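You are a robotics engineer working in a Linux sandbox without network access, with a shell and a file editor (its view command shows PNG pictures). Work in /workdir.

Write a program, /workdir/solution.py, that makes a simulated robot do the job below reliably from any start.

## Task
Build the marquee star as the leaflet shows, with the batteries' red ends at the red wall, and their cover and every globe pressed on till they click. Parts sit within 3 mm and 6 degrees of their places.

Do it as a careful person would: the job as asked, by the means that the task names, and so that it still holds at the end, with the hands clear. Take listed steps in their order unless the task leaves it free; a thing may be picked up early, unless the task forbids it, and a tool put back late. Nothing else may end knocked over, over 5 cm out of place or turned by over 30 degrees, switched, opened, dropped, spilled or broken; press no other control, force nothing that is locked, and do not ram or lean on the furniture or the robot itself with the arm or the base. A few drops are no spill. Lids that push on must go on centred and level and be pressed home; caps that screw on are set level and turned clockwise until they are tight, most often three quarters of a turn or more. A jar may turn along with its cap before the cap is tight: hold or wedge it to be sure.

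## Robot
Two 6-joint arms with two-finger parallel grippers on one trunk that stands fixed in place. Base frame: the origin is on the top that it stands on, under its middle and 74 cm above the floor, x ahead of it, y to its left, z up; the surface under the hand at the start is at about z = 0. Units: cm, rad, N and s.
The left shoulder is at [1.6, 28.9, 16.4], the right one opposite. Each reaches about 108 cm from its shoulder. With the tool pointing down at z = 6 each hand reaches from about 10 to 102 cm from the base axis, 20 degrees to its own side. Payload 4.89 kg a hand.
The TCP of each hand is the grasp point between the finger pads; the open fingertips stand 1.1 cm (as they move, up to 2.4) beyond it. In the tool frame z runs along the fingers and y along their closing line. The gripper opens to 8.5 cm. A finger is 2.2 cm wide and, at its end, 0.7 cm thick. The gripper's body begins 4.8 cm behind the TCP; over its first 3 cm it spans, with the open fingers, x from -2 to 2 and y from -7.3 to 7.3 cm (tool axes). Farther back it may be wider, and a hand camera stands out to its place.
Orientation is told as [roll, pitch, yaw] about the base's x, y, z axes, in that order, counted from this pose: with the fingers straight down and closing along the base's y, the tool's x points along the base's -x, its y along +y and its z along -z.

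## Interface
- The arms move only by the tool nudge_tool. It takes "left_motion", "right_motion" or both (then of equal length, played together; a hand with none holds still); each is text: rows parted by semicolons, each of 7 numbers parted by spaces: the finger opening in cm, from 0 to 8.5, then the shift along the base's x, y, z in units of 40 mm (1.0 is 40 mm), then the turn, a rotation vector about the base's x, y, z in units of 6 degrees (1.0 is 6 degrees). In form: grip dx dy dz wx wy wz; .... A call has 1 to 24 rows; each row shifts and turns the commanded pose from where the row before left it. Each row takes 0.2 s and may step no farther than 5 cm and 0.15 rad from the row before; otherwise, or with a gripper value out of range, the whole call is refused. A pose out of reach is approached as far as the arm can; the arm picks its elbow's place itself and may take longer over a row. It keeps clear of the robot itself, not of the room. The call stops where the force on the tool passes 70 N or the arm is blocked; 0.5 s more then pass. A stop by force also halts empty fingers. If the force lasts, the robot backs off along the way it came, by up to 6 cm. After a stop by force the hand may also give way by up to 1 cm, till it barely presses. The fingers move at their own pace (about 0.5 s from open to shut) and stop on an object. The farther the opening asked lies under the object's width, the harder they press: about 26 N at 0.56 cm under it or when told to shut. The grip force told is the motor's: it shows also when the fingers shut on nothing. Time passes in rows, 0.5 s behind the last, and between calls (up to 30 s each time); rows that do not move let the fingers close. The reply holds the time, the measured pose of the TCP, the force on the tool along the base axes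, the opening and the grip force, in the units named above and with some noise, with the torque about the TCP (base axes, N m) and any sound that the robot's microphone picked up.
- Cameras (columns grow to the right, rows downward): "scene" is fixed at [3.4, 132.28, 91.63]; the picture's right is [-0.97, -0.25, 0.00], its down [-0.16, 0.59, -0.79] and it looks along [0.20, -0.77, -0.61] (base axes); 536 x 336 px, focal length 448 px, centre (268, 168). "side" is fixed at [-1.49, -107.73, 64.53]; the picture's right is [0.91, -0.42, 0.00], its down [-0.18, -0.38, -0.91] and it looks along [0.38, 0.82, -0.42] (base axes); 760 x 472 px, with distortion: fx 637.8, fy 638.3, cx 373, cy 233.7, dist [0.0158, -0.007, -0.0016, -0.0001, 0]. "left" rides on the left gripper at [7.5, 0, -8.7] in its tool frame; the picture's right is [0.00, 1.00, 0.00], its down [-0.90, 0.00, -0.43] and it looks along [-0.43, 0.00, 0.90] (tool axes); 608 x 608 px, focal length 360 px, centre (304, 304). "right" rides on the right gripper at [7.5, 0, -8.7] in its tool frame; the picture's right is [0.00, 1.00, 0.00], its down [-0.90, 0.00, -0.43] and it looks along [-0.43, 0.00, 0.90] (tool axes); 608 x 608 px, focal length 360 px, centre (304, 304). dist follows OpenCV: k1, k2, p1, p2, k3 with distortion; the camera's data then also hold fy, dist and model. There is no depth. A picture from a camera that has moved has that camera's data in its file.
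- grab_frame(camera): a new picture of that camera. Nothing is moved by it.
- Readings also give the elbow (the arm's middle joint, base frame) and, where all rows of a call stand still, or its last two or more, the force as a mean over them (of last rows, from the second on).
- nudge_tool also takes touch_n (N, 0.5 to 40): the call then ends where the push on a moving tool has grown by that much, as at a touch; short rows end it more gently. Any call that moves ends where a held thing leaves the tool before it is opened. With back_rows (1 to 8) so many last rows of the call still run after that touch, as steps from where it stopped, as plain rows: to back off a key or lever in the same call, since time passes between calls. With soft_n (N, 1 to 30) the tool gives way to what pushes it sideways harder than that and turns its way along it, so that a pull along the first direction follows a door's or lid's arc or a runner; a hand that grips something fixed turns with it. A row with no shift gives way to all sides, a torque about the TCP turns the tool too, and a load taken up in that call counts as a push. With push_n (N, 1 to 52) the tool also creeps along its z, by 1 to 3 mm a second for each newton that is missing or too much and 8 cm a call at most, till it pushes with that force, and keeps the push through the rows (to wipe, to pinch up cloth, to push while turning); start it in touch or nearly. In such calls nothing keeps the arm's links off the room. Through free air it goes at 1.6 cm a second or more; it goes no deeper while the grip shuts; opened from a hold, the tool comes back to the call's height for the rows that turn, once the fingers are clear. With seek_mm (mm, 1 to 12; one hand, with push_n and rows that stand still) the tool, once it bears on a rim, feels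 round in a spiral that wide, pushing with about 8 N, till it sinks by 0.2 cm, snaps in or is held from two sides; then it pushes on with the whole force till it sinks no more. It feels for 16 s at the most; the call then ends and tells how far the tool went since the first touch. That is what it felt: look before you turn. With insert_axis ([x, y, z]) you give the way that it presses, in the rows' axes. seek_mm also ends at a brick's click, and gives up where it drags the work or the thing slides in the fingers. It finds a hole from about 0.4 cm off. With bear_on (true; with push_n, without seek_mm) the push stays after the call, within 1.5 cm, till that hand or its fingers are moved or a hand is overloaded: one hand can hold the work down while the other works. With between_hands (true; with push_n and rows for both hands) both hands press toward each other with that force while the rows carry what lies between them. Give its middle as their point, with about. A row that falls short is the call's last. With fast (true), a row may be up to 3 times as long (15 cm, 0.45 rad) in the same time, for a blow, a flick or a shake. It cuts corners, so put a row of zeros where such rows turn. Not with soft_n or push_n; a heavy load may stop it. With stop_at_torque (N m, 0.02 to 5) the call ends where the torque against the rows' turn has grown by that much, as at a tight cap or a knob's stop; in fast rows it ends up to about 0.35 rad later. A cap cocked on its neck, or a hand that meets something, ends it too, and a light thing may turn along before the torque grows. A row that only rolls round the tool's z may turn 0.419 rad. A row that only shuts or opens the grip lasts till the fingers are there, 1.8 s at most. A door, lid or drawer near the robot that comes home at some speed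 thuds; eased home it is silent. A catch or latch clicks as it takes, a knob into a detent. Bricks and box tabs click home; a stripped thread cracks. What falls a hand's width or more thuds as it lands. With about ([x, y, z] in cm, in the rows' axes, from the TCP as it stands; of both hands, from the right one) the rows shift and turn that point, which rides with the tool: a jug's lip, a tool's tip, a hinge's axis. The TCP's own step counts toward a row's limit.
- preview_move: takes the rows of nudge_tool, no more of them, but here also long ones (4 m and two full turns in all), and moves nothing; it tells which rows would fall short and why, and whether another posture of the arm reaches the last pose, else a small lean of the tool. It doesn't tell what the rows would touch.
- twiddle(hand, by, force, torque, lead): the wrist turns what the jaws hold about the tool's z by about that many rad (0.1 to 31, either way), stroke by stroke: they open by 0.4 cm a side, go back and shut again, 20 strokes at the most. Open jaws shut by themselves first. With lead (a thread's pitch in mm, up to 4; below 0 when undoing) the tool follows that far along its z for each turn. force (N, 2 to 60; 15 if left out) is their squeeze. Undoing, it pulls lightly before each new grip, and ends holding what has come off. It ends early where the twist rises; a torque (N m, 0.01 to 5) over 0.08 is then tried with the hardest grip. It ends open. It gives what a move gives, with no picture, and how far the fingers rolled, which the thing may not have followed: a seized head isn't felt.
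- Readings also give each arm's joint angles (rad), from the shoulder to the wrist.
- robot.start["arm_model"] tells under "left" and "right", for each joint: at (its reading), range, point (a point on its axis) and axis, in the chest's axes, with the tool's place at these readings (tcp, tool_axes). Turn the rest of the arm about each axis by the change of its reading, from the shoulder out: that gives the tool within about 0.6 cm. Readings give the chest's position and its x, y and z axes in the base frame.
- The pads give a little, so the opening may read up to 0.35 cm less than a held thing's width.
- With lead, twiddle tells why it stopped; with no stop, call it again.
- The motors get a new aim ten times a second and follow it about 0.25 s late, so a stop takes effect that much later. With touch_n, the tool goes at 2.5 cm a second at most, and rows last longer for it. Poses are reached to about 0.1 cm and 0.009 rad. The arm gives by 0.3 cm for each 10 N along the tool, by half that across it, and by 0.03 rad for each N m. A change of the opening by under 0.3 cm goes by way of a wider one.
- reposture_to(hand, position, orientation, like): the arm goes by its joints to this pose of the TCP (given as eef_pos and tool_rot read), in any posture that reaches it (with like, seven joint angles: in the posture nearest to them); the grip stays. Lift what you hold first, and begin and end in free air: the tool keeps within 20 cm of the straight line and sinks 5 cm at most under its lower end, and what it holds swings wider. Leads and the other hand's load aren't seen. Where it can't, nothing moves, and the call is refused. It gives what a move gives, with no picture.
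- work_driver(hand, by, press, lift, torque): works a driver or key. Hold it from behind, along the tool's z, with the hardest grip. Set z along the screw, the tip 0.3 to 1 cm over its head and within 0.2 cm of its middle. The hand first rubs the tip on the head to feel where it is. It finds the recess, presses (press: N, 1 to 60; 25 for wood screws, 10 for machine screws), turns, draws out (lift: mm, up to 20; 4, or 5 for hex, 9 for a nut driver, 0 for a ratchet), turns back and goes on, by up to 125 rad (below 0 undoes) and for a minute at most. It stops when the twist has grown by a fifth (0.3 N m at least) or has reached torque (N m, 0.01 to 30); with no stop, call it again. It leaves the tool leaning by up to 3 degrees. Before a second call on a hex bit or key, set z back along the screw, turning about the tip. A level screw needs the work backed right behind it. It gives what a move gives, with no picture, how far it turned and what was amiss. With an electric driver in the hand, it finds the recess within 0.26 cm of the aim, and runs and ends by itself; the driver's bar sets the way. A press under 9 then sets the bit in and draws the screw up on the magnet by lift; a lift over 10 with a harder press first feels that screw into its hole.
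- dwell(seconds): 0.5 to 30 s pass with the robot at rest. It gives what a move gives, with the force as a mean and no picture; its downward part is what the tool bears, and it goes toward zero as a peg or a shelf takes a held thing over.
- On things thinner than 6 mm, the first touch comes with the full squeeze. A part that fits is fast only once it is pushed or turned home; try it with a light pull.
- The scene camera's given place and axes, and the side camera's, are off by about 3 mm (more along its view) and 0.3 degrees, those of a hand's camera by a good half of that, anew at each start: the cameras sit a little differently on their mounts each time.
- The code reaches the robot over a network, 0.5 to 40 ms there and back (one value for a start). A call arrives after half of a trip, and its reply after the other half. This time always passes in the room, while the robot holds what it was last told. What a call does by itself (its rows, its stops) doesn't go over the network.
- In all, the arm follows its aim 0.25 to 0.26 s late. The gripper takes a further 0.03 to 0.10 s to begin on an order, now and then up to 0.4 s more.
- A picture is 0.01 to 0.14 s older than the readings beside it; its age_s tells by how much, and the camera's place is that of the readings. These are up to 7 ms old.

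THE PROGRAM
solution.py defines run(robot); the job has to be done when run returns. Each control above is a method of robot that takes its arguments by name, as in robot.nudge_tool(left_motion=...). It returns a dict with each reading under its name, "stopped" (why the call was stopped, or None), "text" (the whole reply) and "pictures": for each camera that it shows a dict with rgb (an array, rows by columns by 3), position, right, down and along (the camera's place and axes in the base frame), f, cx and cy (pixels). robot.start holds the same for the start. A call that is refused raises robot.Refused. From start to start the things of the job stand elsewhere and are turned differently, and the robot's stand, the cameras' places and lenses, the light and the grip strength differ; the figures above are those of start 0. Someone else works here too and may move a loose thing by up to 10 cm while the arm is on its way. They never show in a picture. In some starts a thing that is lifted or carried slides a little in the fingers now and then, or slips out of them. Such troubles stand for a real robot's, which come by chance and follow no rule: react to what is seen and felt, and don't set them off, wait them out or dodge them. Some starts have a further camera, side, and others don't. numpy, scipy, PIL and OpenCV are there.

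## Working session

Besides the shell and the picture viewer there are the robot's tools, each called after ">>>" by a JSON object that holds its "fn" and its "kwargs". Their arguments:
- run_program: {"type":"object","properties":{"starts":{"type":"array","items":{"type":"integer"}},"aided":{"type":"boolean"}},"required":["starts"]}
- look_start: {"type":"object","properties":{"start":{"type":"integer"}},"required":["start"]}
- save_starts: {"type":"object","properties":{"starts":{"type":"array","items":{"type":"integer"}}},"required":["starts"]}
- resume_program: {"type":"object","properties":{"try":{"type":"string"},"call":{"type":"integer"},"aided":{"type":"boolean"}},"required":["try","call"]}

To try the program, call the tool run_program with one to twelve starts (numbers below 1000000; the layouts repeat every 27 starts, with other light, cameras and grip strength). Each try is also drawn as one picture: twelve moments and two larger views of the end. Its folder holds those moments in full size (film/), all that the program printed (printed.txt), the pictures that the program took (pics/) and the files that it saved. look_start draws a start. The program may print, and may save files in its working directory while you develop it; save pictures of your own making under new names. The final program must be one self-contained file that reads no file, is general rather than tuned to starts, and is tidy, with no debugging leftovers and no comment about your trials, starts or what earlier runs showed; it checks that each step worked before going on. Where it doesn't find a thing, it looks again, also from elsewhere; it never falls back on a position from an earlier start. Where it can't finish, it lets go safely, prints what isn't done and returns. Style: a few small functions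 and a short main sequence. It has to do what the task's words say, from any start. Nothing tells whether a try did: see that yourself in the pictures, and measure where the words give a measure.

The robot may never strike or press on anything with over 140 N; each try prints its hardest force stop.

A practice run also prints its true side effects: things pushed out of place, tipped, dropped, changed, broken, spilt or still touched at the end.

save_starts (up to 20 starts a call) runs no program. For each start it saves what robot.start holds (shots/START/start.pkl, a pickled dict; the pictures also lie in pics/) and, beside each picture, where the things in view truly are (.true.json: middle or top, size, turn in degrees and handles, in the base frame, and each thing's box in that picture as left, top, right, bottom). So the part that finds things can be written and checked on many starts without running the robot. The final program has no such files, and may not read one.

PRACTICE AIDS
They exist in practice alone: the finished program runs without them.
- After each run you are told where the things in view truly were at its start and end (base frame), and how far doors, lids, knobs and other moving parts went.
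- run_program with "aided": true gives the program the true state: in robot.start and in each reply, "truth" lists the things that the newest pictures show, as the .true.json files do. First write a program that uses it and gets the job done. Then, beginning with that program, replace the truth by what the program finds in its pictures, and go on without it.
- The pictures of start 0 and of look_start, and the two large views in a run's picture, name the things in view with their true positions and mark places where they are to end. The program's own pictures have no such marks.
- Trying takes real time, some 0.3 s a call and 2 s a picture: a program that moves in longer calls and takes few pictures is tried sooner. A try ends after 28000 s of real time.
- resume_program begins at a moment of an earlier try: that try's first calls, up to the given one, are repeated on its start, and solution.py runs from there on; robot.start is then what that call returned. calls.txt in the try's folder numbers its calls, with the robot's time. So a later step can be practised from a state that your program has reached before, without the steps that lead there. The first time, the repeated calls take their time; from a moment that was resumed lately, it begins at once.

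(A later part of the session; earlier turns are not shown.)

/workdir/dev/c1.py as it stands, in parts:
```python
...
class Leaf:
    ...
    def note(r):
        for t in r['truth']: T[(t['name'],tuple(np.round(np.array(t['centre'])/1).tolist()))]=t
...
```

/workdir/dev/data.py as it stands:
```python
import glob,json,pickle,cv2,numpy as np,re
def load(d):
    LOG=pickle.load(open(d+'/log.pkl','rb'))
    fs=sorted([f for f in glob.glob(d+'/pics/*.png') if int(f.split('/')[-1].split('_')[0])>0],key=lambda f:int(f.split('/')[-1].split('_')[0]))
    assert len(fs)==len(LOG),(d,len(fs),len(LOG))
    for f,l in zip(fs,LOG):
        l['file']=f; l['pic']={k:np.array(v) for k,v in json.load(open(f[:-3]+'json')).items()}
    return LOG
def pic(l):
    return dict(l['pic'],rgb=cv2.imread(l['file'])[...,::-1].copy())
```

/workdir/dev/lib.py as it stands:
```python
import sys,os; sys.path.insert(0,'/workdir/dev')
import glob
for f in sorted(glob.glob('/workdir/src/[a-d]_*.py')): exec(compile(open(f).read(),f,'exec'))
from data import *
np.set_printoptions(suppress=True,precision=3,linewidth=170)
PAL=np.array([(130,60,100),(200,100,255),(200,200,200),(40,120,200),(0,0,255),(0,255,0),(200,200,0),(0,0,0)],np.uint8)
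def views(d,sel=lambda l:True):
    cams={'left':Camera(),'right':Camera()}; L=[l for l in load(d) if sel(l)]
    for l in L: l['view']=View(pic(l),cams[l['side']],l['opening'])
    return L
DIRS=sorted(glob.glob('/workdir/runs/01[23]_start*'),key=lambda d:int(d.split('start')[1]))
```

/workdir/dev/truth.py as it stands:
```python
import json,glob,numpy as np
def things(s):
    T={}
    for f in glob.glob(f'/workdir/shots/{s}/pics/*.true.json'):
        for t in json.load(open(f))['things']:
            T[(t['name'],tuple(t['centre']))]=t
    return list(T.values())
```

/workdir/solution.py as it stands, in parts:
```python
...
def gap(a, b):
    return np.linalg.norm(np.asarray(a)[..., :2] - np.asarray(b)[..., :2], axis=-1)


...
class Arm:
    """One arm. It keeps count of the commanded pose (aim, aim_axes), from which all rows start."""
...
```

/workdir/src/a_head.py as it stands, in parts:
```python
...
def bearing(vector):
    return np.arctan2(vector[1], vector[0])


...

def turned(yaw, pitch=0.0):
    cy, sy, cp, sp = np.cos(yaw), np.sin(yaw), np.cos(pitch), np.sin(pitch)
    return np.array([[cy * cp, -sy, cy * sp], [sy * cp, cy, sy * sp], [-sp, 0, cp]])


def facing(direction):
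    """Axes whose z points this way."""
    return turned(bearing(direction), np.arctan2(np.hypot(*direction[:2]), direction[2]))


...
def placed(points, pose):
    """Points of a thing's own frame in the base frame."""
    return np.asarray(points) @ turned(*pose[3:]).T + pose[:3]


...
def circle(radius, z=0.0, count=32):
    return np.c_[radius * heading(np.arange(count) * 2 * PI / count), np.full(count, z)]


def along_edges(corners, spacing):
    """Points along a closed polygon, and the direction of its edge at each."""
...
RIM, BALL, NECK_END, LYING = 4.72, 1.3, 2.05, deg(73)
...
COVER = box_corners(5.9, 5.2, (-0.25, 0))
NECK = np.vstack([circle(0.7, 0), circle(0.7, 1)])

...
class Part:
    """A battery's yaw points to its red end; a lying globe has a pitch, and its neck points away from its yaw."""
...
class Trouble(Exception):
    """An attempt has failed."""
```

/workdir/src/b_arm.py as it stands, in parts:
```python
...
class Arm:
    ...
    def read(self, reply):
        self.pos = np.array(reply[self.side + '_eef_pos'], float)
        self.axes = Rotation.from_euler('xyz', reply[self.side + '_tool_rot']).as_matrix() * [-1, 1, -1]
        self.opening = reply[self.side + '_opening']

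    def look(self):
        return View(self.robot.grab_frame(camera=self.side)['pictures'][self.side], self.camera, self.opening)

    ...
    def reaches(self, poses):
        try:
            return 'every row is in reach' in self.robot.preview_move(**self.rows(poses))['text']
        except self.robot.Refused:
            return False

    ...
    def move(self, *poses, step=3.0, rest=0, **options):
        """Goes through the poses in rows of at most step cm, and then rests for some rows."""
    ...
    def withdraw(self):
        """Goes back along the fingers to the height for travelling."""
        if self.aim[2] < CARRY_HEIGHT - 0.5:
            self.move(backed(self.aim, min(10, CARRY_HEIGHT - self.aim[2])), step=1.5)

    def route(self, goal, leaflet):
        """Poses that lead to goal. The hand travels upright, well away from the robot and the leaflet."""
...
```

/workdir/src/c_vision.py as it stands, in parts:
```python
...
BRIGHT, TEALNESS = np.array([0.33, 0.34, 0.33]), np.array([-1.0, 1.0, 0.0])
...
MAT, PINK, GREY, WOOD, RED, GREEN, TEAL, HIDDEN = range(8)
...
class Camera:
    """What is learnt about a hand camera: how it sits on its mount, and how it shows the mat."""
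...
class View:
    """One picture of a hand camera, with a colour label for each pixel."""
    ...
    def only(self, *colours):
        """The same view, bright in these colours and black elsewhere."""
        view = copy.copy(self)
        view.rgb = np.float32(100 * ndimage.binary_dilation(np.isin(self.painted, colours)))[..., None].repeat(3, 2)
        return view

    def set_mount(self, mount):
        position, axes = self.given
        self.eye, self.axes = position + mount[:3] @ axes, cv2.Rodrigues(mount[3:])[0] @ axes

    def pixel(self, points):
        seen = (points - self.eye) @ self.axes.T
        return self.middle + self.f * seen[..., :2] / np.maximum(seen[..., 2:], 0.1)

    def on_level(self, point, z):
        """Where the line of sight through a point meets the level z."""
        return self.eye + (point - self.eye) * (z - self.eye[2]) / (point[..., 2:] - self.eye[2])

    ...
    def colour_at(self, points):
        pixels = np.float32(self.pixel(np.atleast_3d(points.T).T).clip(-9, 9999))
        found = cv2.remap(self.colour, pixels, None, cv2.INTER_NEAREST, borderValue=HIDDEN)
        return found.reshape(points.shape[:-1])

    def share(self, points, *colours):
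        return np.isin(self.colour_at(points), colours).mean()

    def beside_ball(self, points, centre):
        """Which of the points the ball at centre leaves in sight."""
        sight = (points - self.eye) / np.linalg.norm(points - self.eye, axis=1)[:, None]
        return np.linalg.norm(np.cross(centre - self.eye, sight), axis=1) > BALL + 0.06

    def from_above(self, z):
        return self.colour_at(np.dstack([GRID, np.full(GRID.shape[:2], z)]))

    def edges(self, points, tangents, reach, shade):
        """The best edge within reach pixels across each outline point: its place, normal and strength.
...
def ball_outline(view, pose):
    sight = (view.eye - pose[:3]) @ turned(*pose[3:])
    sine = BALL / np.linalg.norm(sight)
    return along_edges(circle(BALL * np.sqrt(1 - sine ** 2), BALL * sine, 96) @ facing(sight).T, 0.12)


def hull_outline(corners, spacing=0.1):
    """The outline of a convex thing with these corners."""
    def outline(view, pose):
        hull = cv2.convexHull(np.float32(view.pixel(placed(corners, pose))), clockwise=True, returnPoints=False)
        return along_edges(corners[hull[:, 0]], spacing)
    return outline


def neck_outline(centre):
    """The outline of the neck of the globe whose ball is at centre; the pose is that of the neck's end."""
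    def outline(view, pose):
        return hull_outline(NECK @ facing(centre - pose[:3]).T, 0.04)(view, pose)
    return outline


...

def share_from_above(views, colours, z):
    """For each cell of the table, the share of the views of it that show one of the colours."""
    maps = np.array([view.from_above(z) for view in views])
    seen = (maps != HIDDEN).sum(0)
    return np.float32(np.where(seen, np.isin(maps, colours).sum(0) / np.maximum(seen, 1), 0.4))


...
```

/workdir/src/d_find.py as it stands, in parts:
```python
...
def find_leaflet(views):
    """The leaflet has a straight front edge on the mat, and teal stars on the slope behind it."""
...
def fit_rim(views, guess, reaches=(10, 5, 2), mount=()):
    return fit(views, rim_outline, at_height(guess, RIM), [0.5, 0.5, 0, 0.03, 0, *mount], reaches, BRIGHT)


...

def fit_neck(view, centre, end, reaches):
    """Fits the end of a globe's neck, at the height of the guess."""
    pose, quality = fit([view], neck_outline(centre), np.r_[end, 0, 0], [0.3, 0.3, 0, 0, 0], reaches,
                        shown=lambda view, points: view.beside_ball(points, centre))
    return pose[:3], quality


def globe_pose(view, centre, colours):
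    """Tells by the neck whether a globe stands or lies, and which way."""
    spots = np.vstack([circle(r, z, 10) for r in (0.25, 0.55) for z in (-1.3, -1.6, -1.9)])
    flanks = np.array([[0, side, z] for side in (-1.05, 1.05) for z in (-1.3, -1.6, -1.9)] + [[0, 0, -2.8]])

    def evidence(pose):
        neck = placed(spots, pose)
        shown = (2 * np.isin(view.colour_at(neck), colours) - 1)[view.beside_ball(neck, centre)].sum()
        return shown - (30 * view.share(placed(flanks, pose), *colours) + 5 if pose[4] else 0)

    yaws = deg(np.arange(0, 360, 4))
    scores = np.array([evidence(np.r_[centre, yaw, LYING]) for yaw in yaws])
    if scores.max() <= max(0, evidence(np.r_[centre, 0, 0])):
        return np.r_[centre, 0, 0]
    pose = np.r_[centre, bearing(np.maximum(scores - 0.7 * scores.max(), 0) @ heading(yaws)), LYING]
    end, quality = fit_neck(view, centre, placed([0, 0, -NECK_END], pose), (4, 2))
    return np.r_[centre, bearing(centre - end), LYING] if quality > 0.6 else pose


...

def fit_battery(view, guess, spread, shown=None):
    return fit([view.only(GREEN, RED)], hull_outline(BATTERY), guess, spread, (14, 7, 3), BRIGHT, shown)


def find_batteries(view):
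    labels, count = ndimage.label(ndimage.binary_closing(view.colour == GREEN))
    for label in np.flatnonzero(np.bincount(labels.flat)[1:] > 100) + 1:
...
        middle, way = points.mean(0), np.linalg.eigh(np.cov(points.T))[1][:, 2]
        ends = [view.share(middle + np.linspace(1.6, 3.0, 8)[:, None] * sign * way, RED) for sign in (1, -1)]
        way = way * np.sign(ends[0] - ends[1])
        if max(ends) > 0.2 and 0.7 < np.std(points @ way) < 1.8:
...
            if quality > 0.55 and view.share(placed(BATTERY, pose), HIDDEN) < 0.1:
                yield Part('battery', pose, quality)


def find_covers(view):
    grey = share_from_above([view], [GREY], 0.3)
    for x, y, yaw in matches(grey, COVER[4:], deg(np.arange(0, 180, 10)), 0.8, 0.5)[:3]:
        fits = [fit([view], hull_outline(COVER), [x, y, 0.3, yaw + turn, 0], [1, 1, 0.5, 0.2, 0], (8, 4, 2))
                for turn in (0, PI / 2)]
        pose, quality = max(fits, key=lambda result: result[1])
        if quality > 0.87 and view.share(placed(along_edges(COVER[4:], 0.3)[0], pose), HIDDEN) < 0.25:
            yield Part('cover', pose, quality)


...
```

```bash
cd /workdir && python - <<'E'
p='/workdir/src/d_find.py'; s=open(p).read()
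i=s.index('def fit_battery'); j=s.index('def find_covers')
s=s[:i]+'''def fit_battery(view, guess, spread, shown=None):
    """Fits a battery to the green and red in the picture; its quality is the share of it that is rightly coloured."""
    pose, _ = fit([view.only(GREEN, RED)], hull_outline(BATTERY), guess, spread, (14, 7, 3), BRIGHT, shown)
    body, band = (placed(np.mgrid[a:b:0.2, -0.3:0.31:0.3, 0.2:0.3].reshape(3, -1).T, pose) for a, b in ((-2, 0.7), (1.6, 2.1)))
    return pose, min(view.share(body, GREEN), view.share(band, RED))


def find_batteries(view):
    labels, count = ndimage.label(ndimage.binary_closing(view.colour == GREEN))
    for label in np.flatnonzero(np.bincount(labels.flat)[1:] > 100) + 1:
        points = view.on_level(view.eye + view.ray(np.argwhere(labels == label)[:, ::-1]), 0.725)
        middle, way = points.mean(0), np.linalg.eigh(np.cov(points.T))[1][:, 2]
        ends = [view.share(middle + np.linspace(1.6, 3.0, 8)[:, None] * sign * way, RED) for sign in (1, -1)]
        way = way * np.sign(ends[0] - ends[1])
        if max(ends) > 0.2 and 0.7 < np.std(points @ way) < 1.8:
            pose, quality = fit_battery(view, np.r_[middle + 0.5 * way, bearing(way), 0], [1, 1, 0, 0.2, 0])
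            if quality > 0.5:
                yield Part('battery', pose, quality)


'''+s[j:]
open(p,'w').write(s)
E
python dev/t2b.py
cat > dev/t6.py <<'E'
exec(open('/workdir/dev/lib.py').read())
import pickle
def lv(f,side='right'):
    r=pickle.load(open(f,'rb')); rd=r['reading']; cam=Camera()
    v=View(r['pictures'][side],cam,rd[side+'_opening']); pos=np.array(rd[side+'_eef_pos']); yaw=rd[side+'_tool_rot'][2]
    return v,pos,yaw,r
ims=[]
def show(v,pts,S=3,h=80):
    a=cv2.resize(np.uint8(v.rgb[360-h:360+h,304-h:304+h,::-1]),None,fx=S,fy=S,interpolation=cv2.INTER_CUBIC)
    for u in (v.pixel(pts)-[304-h,360-h]+.5)*S: cv2.circle(a,tuple(np.int32(u)),1,(0,255,255),-1)
    ims.append(a)
ALL=lambda view,points: np.ones(len(points),bool)
for f in sorted(glob.glob('/workdir/runs/009_start0/g?_[01].pkl'))+sorted(glob.glob('/workdir/runs/010_start0/g?_[0].pkl')):
    v,pos,yaw,r=lv(f)
    c,q=fit([v],ball_outline,np.r_[pos-[0,0,1.45],0,0],[.3,.3,.3,0,0],(10,4,2),shown=ALL)
    e,q2=fit_neck(v,c[:3],c[:3]-[0,0,NECK_END],(5,3,2))
    R=turned(yaw)
    print(f[-20:],(c[:3]-pos)@R,'%.2f'%q,(e-c[:3])@R,'%.2f'%q2)
    p=np.r_[e,0,0]; n=placed(neck_outline(c[:3])(v,p)[0],p)
    show(v,np.r_[placed(ball_outline(v,c)[0],c)[::2],n[v.beside_ball(n,c[:3])][::3]],2,70)
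while len(ims)%5: ims.append(ims[0]*0)
cv2.imwrite('/workdir/v/a.png',np.vstack([np.hstack(ims[i:i+5]) for i in range(0,len(ims),5)]))
E
python dev/t6.py
```

```text
_start1 seen [3, 3] zstd -0.00 0.00 1s
   nfalse 0 ntilt 0
_start2 seen [3, 2] zstd 0.00 0.00 1s
   nfalse 0 ntilt 0
_start4 seen [2, 3] zstd -0.00 0.00 1s
   nfalse 0 ntilt 0
_start5 seen [2, 2] zstd -0.00 0.00 1s
   nfalse 0 ntilt 0
_start7 seen [3, 3] zstd 0.00 0.00 1s
   nfalse 0 ntilt 0
start10 seen [1, 2] zstd 0.00 0.00 1s
   nfalse 0 ntilt 0
start12 seen [3, 2] zstd 0.00 0.00 1s
   nfalse 0 ntilt 0
start15 seen [3, 3] zstd 0.00 0.00 1s
   nfalse 0 ntilt 0
start16 seen [5, 2] zstd 0.00 0.00 1s
   nfalse 0 ntilt 0
start17 seen [3, 3] zstd 0.00 0.00 1s
   nfalse 0 ntilt 0
start18 seen [1, 4] zstd 0.00 0.00 1s
   nfalse 0 ntilt 0
start19 seen [3, 2] zstd 0.00 0.00 1s
   nfalse 0 ntilt 0
start25 seen [3, 4] zstd 0.00 0.00 1s
   nfalse 0 ntilt 0
start26 seen [4, 4] zstd 0.00 0.00 1s
   nfalse 0 ntilt 0
battery 28 mean [ 0.016  0.029 -0.     0.026  0.978] std [0.067 0.078 0.    0.528 0.071] min [-0.108 -0.106 -0.    -1.312  0.667] max [0.186 0.197 0.    0.891 1.   ]
/009_start0/g0_0.pkl [-0.41  -0.178 -1.254] 0.35 [ 0.214  0.236 -2.05 ] 0.90
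/009_start0/g0_1.pkl [-0.178  0.015 -1.45 ] 0.53 [-0.001 -0.017 -2.05 ] 0.88
/009_start0/g1_0.pkl [-0.171  0.023 -1.473] 0.60 [-0.001  0.062 -2.05 ] 0.95
/009_start0/g1_1.pkl [-0.131  0.    -1.449] 0.53 [-0.     0.089 -2.05 ] 0.81
/009_start0/g2_0.pkl [-0.085 -0.023 -1.426] 0.62 [ 0.001 -0.001 -2.05 ] 1.00
/009_start0/g2_1.pkl [ 0.084  0.003 -1.648] 0.47 [-0.095 -0.009 -2.05 ] 0.82
/010_start0/g0_0.pkl [-0.148 -0.007 -1.492] 0.60 [ 0.004  0.021 -2.05 ] 0.95
/010_start0/g1_0.pkl [-0.151  0.015 -1.462] 0.62 [ 0.005  0.006 -2.05 ] 0.98
/010_start0/g2_0.pkl [-0.062  0.009 -1.507] 0.60 [-0.011 -0.002 -2.05 ] 1.00
/010_start0/g3_0.pkl [-0.125 -0.001 -1.352] 0.60 [-0.011 -0.013 -2.05 ] 1.00
/010_start0/g4_0.pkl [-0.041 -0.016 -1.449] 0.66 [ 0.02   0.017 -2.05 ] 0.95
/010_start0/g5_0.pkl [-0.167 -0.008 -1.505] 0.69 [-0.006 -0.049 -2.05 ] 1.00
/010_start0/g6_0.pkl [-0.146  0.025 -1.557] 0.68 [-0.01  -0.011 -2.05 ] 0.98
/010_start0/g7_0.pkl [-0.046  0.018 -1.55 ] 0.56 [-0.014 -0.009 -2.05 ] 1.00
/010_start0/g8_0.pkl [ 0.14  -0.008 -1.674] 0.71 [-0.035  0.021 -2.05 ] 0.91
```

View /workdir/v/a.png

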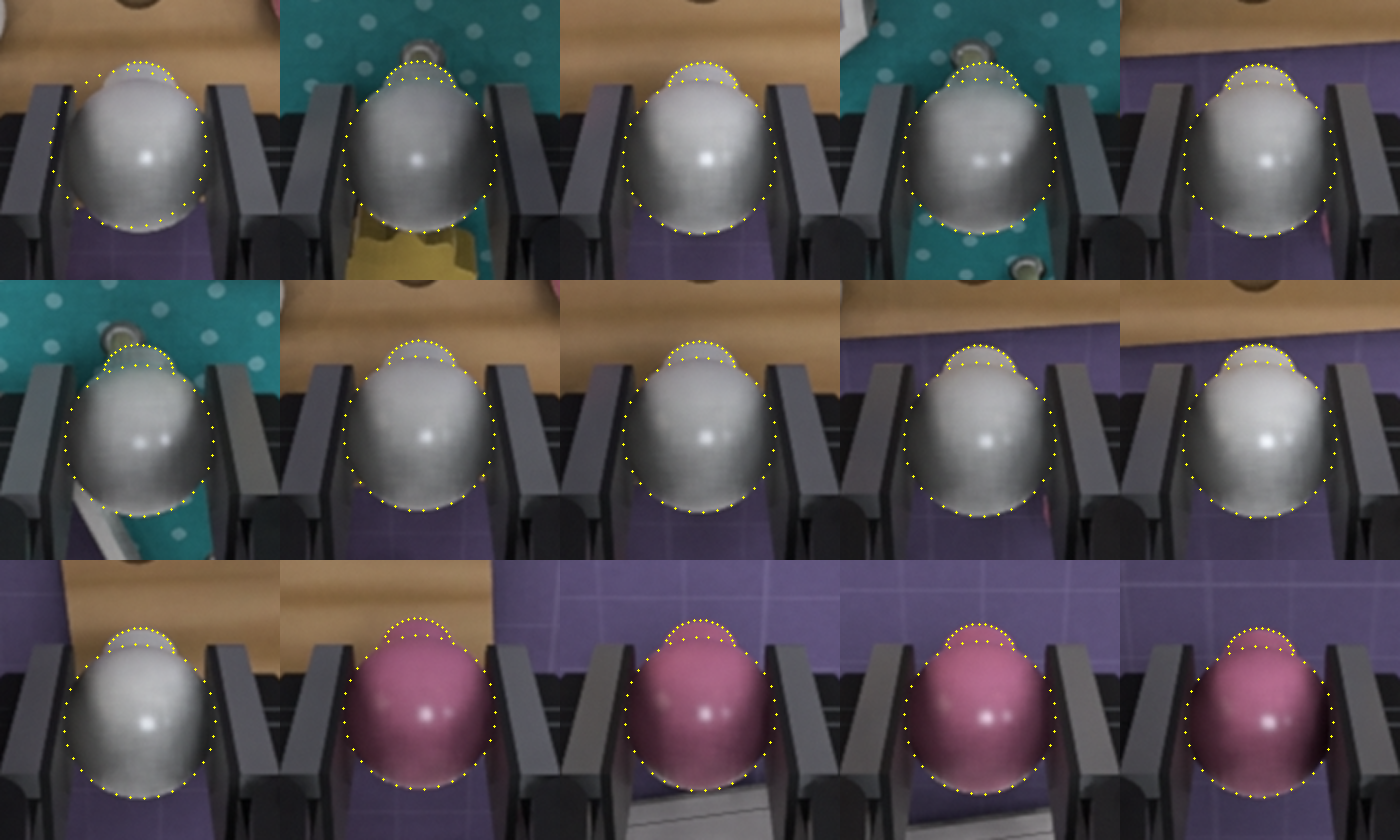

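```bash
cd /workdir && python - <<'E'
p='/workdir/src/a_head.py'; s=open(p).read()
s=s.replace('''def turned(yaw, pitch=0.0):
    cy, sy, cp, sp = np.cos(yaw), np.sin(yaw), np.cos(pitch), np.sin(pitch)
    return np.array([[cy * cp, -sy, cy * sp], [sy * cp, cy, sy * sp], [-sp, 0, cp]])
''','''def turned(yaw, pitch=0.0, roll=0.0):
    (cy, cp, cr), (sy, sp, sr) = np.cos([yaw, pitch, roll]), np.sin([yaw, pitch, roll])
    return np.array([[cy * cp, -sy, cy * sp], [sy * cp, cy, sy * sp], [-sp, 0, cp]]) @ [[1, 0, 0], [0, cr, -sr], [0, sr, cr]]
''')
s=s.replace("NECK = np.vstack([circle(0.7, 0), circle(0.7, 1)])","NECK = np.vstack([circle(0.7, -1), circle(0.7, -NECK_END)])")
open(p,'w').write(s)
p='/workdir/src/c_vision.py'; s=open(p).read()
i=s.index('    def beside_ball'); j=s.index('    def from_above')
s=s[:i]+'''    def apart(self, points, centre):
        """How far the line of sight through each of the points passes from centre."""
        sight = (points - self.eye) / np.linalg.norm(points - self.eye, axis=1)[:, None]
        return np.linalg.norm(np.cross(centre - self.eye, sight), axis=1)

'''+s[j:]
i=s.index('def neck_outline'); j=s.index('def share_from_above')
s=s[:i]+'''def globe_outline(view, pose):
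    """The outlines of the ball and of the neck, as far as each leaves the other free."""
    ball, ball_way = ball_outline(view, pose)
    neck, neck_way = hull_outline(NECK, 0.06)(view, pose)
    free = np.r_[view.apart(placed(ball, pose), placed([0, 0, -1.5], pose)) > 0.78,
                 view.apart(placed(neck, pose), pose[:3]) > BALL + 0.06]
    return np.vstack([ball, neck])[free], np.vstack([ball_way, neck_way])[free]


def fit(views, outline, guess, spread, reaches=(5, 3, 2), shade=None, mount=()):
    """Fits an outline to the pictures' edges; gives the pose and the share of the outline in sight that agrees.

    spread tells how far each number may be off, 0 for a fixed one; with spreads for the camera's mount, it is fitted too."""
    size, spread = len(guess), np.r_[spread, mount]
    start = np.r_[guess, views[0].camera.mount]
    free, values = np.flatnonzero(spread), start.copy()

    def misses(numbers):
        values[free] = numbers
        result = []
        for view, own, found, across in sightings:
            if len(mount):
                view.set_mount(values[size:])
            result.append(((view.pixel(placed(own, values[:size])) - found) * across).sum(1))
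        miss = np.concatenate(result) / 0.5
        return np.r_[np.sign(miss) * np.sqrt(np.log1p(miss ** 2)), (numbers - start[free]) / spread[free]]

    for reach in reaches:
        sightings, count = [], 0
        for view in views:
            own, tangents = outline(view, values[:size])
            points = placed(own, values[:size])
            found, across, strength = view.edges(points, tangents @ turned(*values[3:size]).T, reach, shade)
            shown = view.colour_at(points) != HIDDEN
            keep = shown & (strength > 2.5)
            sightings.append((view, own[keep], found[keep], across[keep]))
            count += shown.sum()
        best = least_squares(misses, values[free], method='lm', x_scale=spread[free], ftol=1e-4)
        agreeing = (abs(misses(best.x)[:-len(free)]) < 1.2).sum()
    views[0].camera.mount = values[size:]
    return values[:size], agreeing / max(count, 30)


'''+s[j:]
s=s.replace("return along_edges(circle(BALL * np.sqrt(1 - sine ** 2), BALL * sine, 96) @ facing(sight).T, 0.12)","return along_edges(circle(BALL * np.sqrt(1 - sine ** 2), BALL * sine, 96) @ facing(sight).T, 0.08)")
open(p,'w').write(s)
p='/workdir/src/d_find.py'; s=open(p).read()
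i=s.index('def fit_neck'); j=s.index('def globe_pose')
s=s[:i]+s[j:]
s=s.replace("view.beside_ball(neck, centre)","view.apart(neck, centre) > BALL + 0.06")
s=s.replace('''    end, quality = fit_neck(view, centre, placed([0, 0, -NECK_END], pose), (4, 2))
    return np.r_[centre, bearing(centre - end), LYING] if quality > 0.6 else pose
''','''    return fit([view], globe_outline, pose, [0, 0, 0, 0.2, 0], (4, 2))[0]
''')
s=s.replace("[0.5, 0.5, 0, 0.03, 0, *mount], reaches, BRIGHT)","[0.5, 0.5, 0, 0.03, 0], reaches, BRIGHT, mount)")
s=s.replace("def fit_battery(view, guess, spread, shown=None)","def fit_battery(view, guess, spread)").replace("BRIGHT, shown)","BRIGHT)")
open(p,'w').write(s)
p='/workdir/dev/t6.py'; s=open(p).read()
i=s.index("    c,q=fit("); j=s.index("while len(ims)")
s=s[:i]+'''    R=turned(yaw)
    F=[fit([v],globe_outline,np.r_[pos+R@[dx,0,-1.45],yaw,0,0],[.2,.2,.1,0,.03,.03],(8,4,2)) for dx in(-.3,0,.3)]
    c,q=max(F,key=lambda r:r[1])
    print(f[-20:],(c[:3]-pos)@R,np.round([r[1] for r in F],2),np.degrees(c[4:]).round(1),(placed([0,0,-NECK_END],c)-pos)@R)
    n=placed(globe_outline(v,c)[0],c)
    show(v,n[v.colour_at(n)!=HIDDEN][::2],2,70)
'''+s[j:]
open(p,'w').write(s)
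E
python dev/t6.py
```

```text
/009_start0/g0_0.pkl [-0.136  0.007 -1.455] [0.95 0.95 0.95] [-0.2  0.3] [-0.13   0.018 -3.505]
/009_start0/g0_1.pkl [-0.191  0.012 -1.434] [0.97 0.97 0.49] [-0.1 -0.2] [-0.188  0.006 -3.484]
/009_start0/g1_0.pkl [-0.187  0.029 -1.453] [0.98 0.98 0.38] [-0.1  1.4] [-0.185  0.078 -3.502]
/009_start0/g1_1.pkl [-0.173  0.007 -1.399] [0.93 0.93 0.64] [-0.4  2. ] [-0.16   0.077 -3.448]
/009_start0/g2_0.pkl [-0.08  -0.025 -1.429] [0.98 1.   1.  ] [0.1 0. ] [-0.084 -0.025 -3.479]
/009_start0/g2_1.pkl [-0.106  0.02  -1.432] [0.91 0.91 0.39] [ 0.2 -0.7] [-0.113 -0.006 -3.482]
/010_start0/g0_0.pkl [-0.161  0.004 -1.473] [0.98 0.98 0.36] [-0.2  0.3] [-0.155  0.014 -3.523]
/010_start0/g1_0.pkl [-0.158  0.023 -1.45 ] [0.98 0.98 0.97] [-0.1 -0.1] [-0.153  0.022 -3.5  ]
/010_start0/g2_0.pkl [-0.074  0.009 -1.491] [0.98 1.   1.  ] [ 0.2 -0.1] [-0.081  0.006 -3.541]
/010_start0/g3_0.pkl [-0.121  0.001 -1.354] [1. 1. 1.] [ 0.4 -0.4] [-0.135 -0.014 -3.404]
/010_start0/g4_0.pkl [-0.044 -0.013 -1.441] [0.97 0.97 0.97] [-0.5  0.3] [-0.028 -0.003 -3.491]
/010_start0/g5_0.pkl [-0.19  -0.004 -1.47 ] [1.   0.98 0.37] [ 0.  -1.5] [-0.192 -0.056 -3.519]
/010_start0/g6_0.pkl [-0.177  0.007 -1.513] [1.   0.97 0.51] [0.  0.3] [-0.178  0.02  -3.563]
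/010_start0/g7_0.pkl [-0.089  0.011 -1.497] [1.   1.   0.36] [-0.1 -0.1] [-0.087  0.009 -3.547]
/010_start0/g8_0.pkl [ 0.048 -0.004 -1.551] [0.95 0.95 0.95] [0.1 0.3] [ 0.044  0.008 -3.601]
```

```bash
cd /workdir && cat > src/e_bench.py <<'E'


# ---------------------------------------------------------------- the table

class Bench:
    """The two arms, and what is known of the things on the table."""

    def __init__(self, robot):
        self.left, self.right = Arm(robot, 'left'), Arm(robot, 'right')
        self.leaflet = self.star = self.clutter = None
        self.loose, self.done, self.surveys = [], [], 0

    def travel(self, arm, goal):
        arm.withdraw()
        if not arm.move(*arm.route(goal, self.leaflet), step=4, rest=2):
            raise Trouble(f'the {arm.side} hand was stopped on its way')

    def park(self, arm):
        place = arm.station(*STATIONS[arm.side][-1])
        if gap(arm.aim, place) > 1 or arm.aim[2] < place[2] - 1:
            self.travel(arm, place)

    def other(self, arm):
        return self.left if arm is self.right else self.right

    def sweep(self, arm):
        """Pictures of one side of the table. Each survey takes them from somewhat other places."""
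        self.park(self.other(arm))
        shift = np.array([4, -3, 25, 0]) * (self.surveys % 3 - 3 * (self.surveys % 3 == 2))
        views = []
        for station in STATIONS[arm.side]:
            pose = arm.station(*(station + shift))
            if arm.reaches(arm.route(pose, self.leaflet)):
                self.travel(arm, pose)
                views.append(arm.look())
        return views

    def survey(self):
        """Finds everything anew."""
        self.surveys += 1
        views = self.sweep(self.left) + self.sweep(self.right)
        self.leaflet = find_leaflet(views)
        self.find_star(views)
        self.loose = []
        self.note(views, {step.name for step in STEPS if step not in self.done})
        cells = GRID[share_from_above(views, [MAT], 0.6) < 0.3]
        for part in [*self.loose, self.star]:
            solid = KINDS[part.name].solid if part is not self.star else BODY
            hull = cv2.convexHull(np.float32(placed(solid[:, :3], part.pose if part is not self.star else part)[:, :2]))
        self.clutter = cells

E
echo
```

```text
(no output)
```

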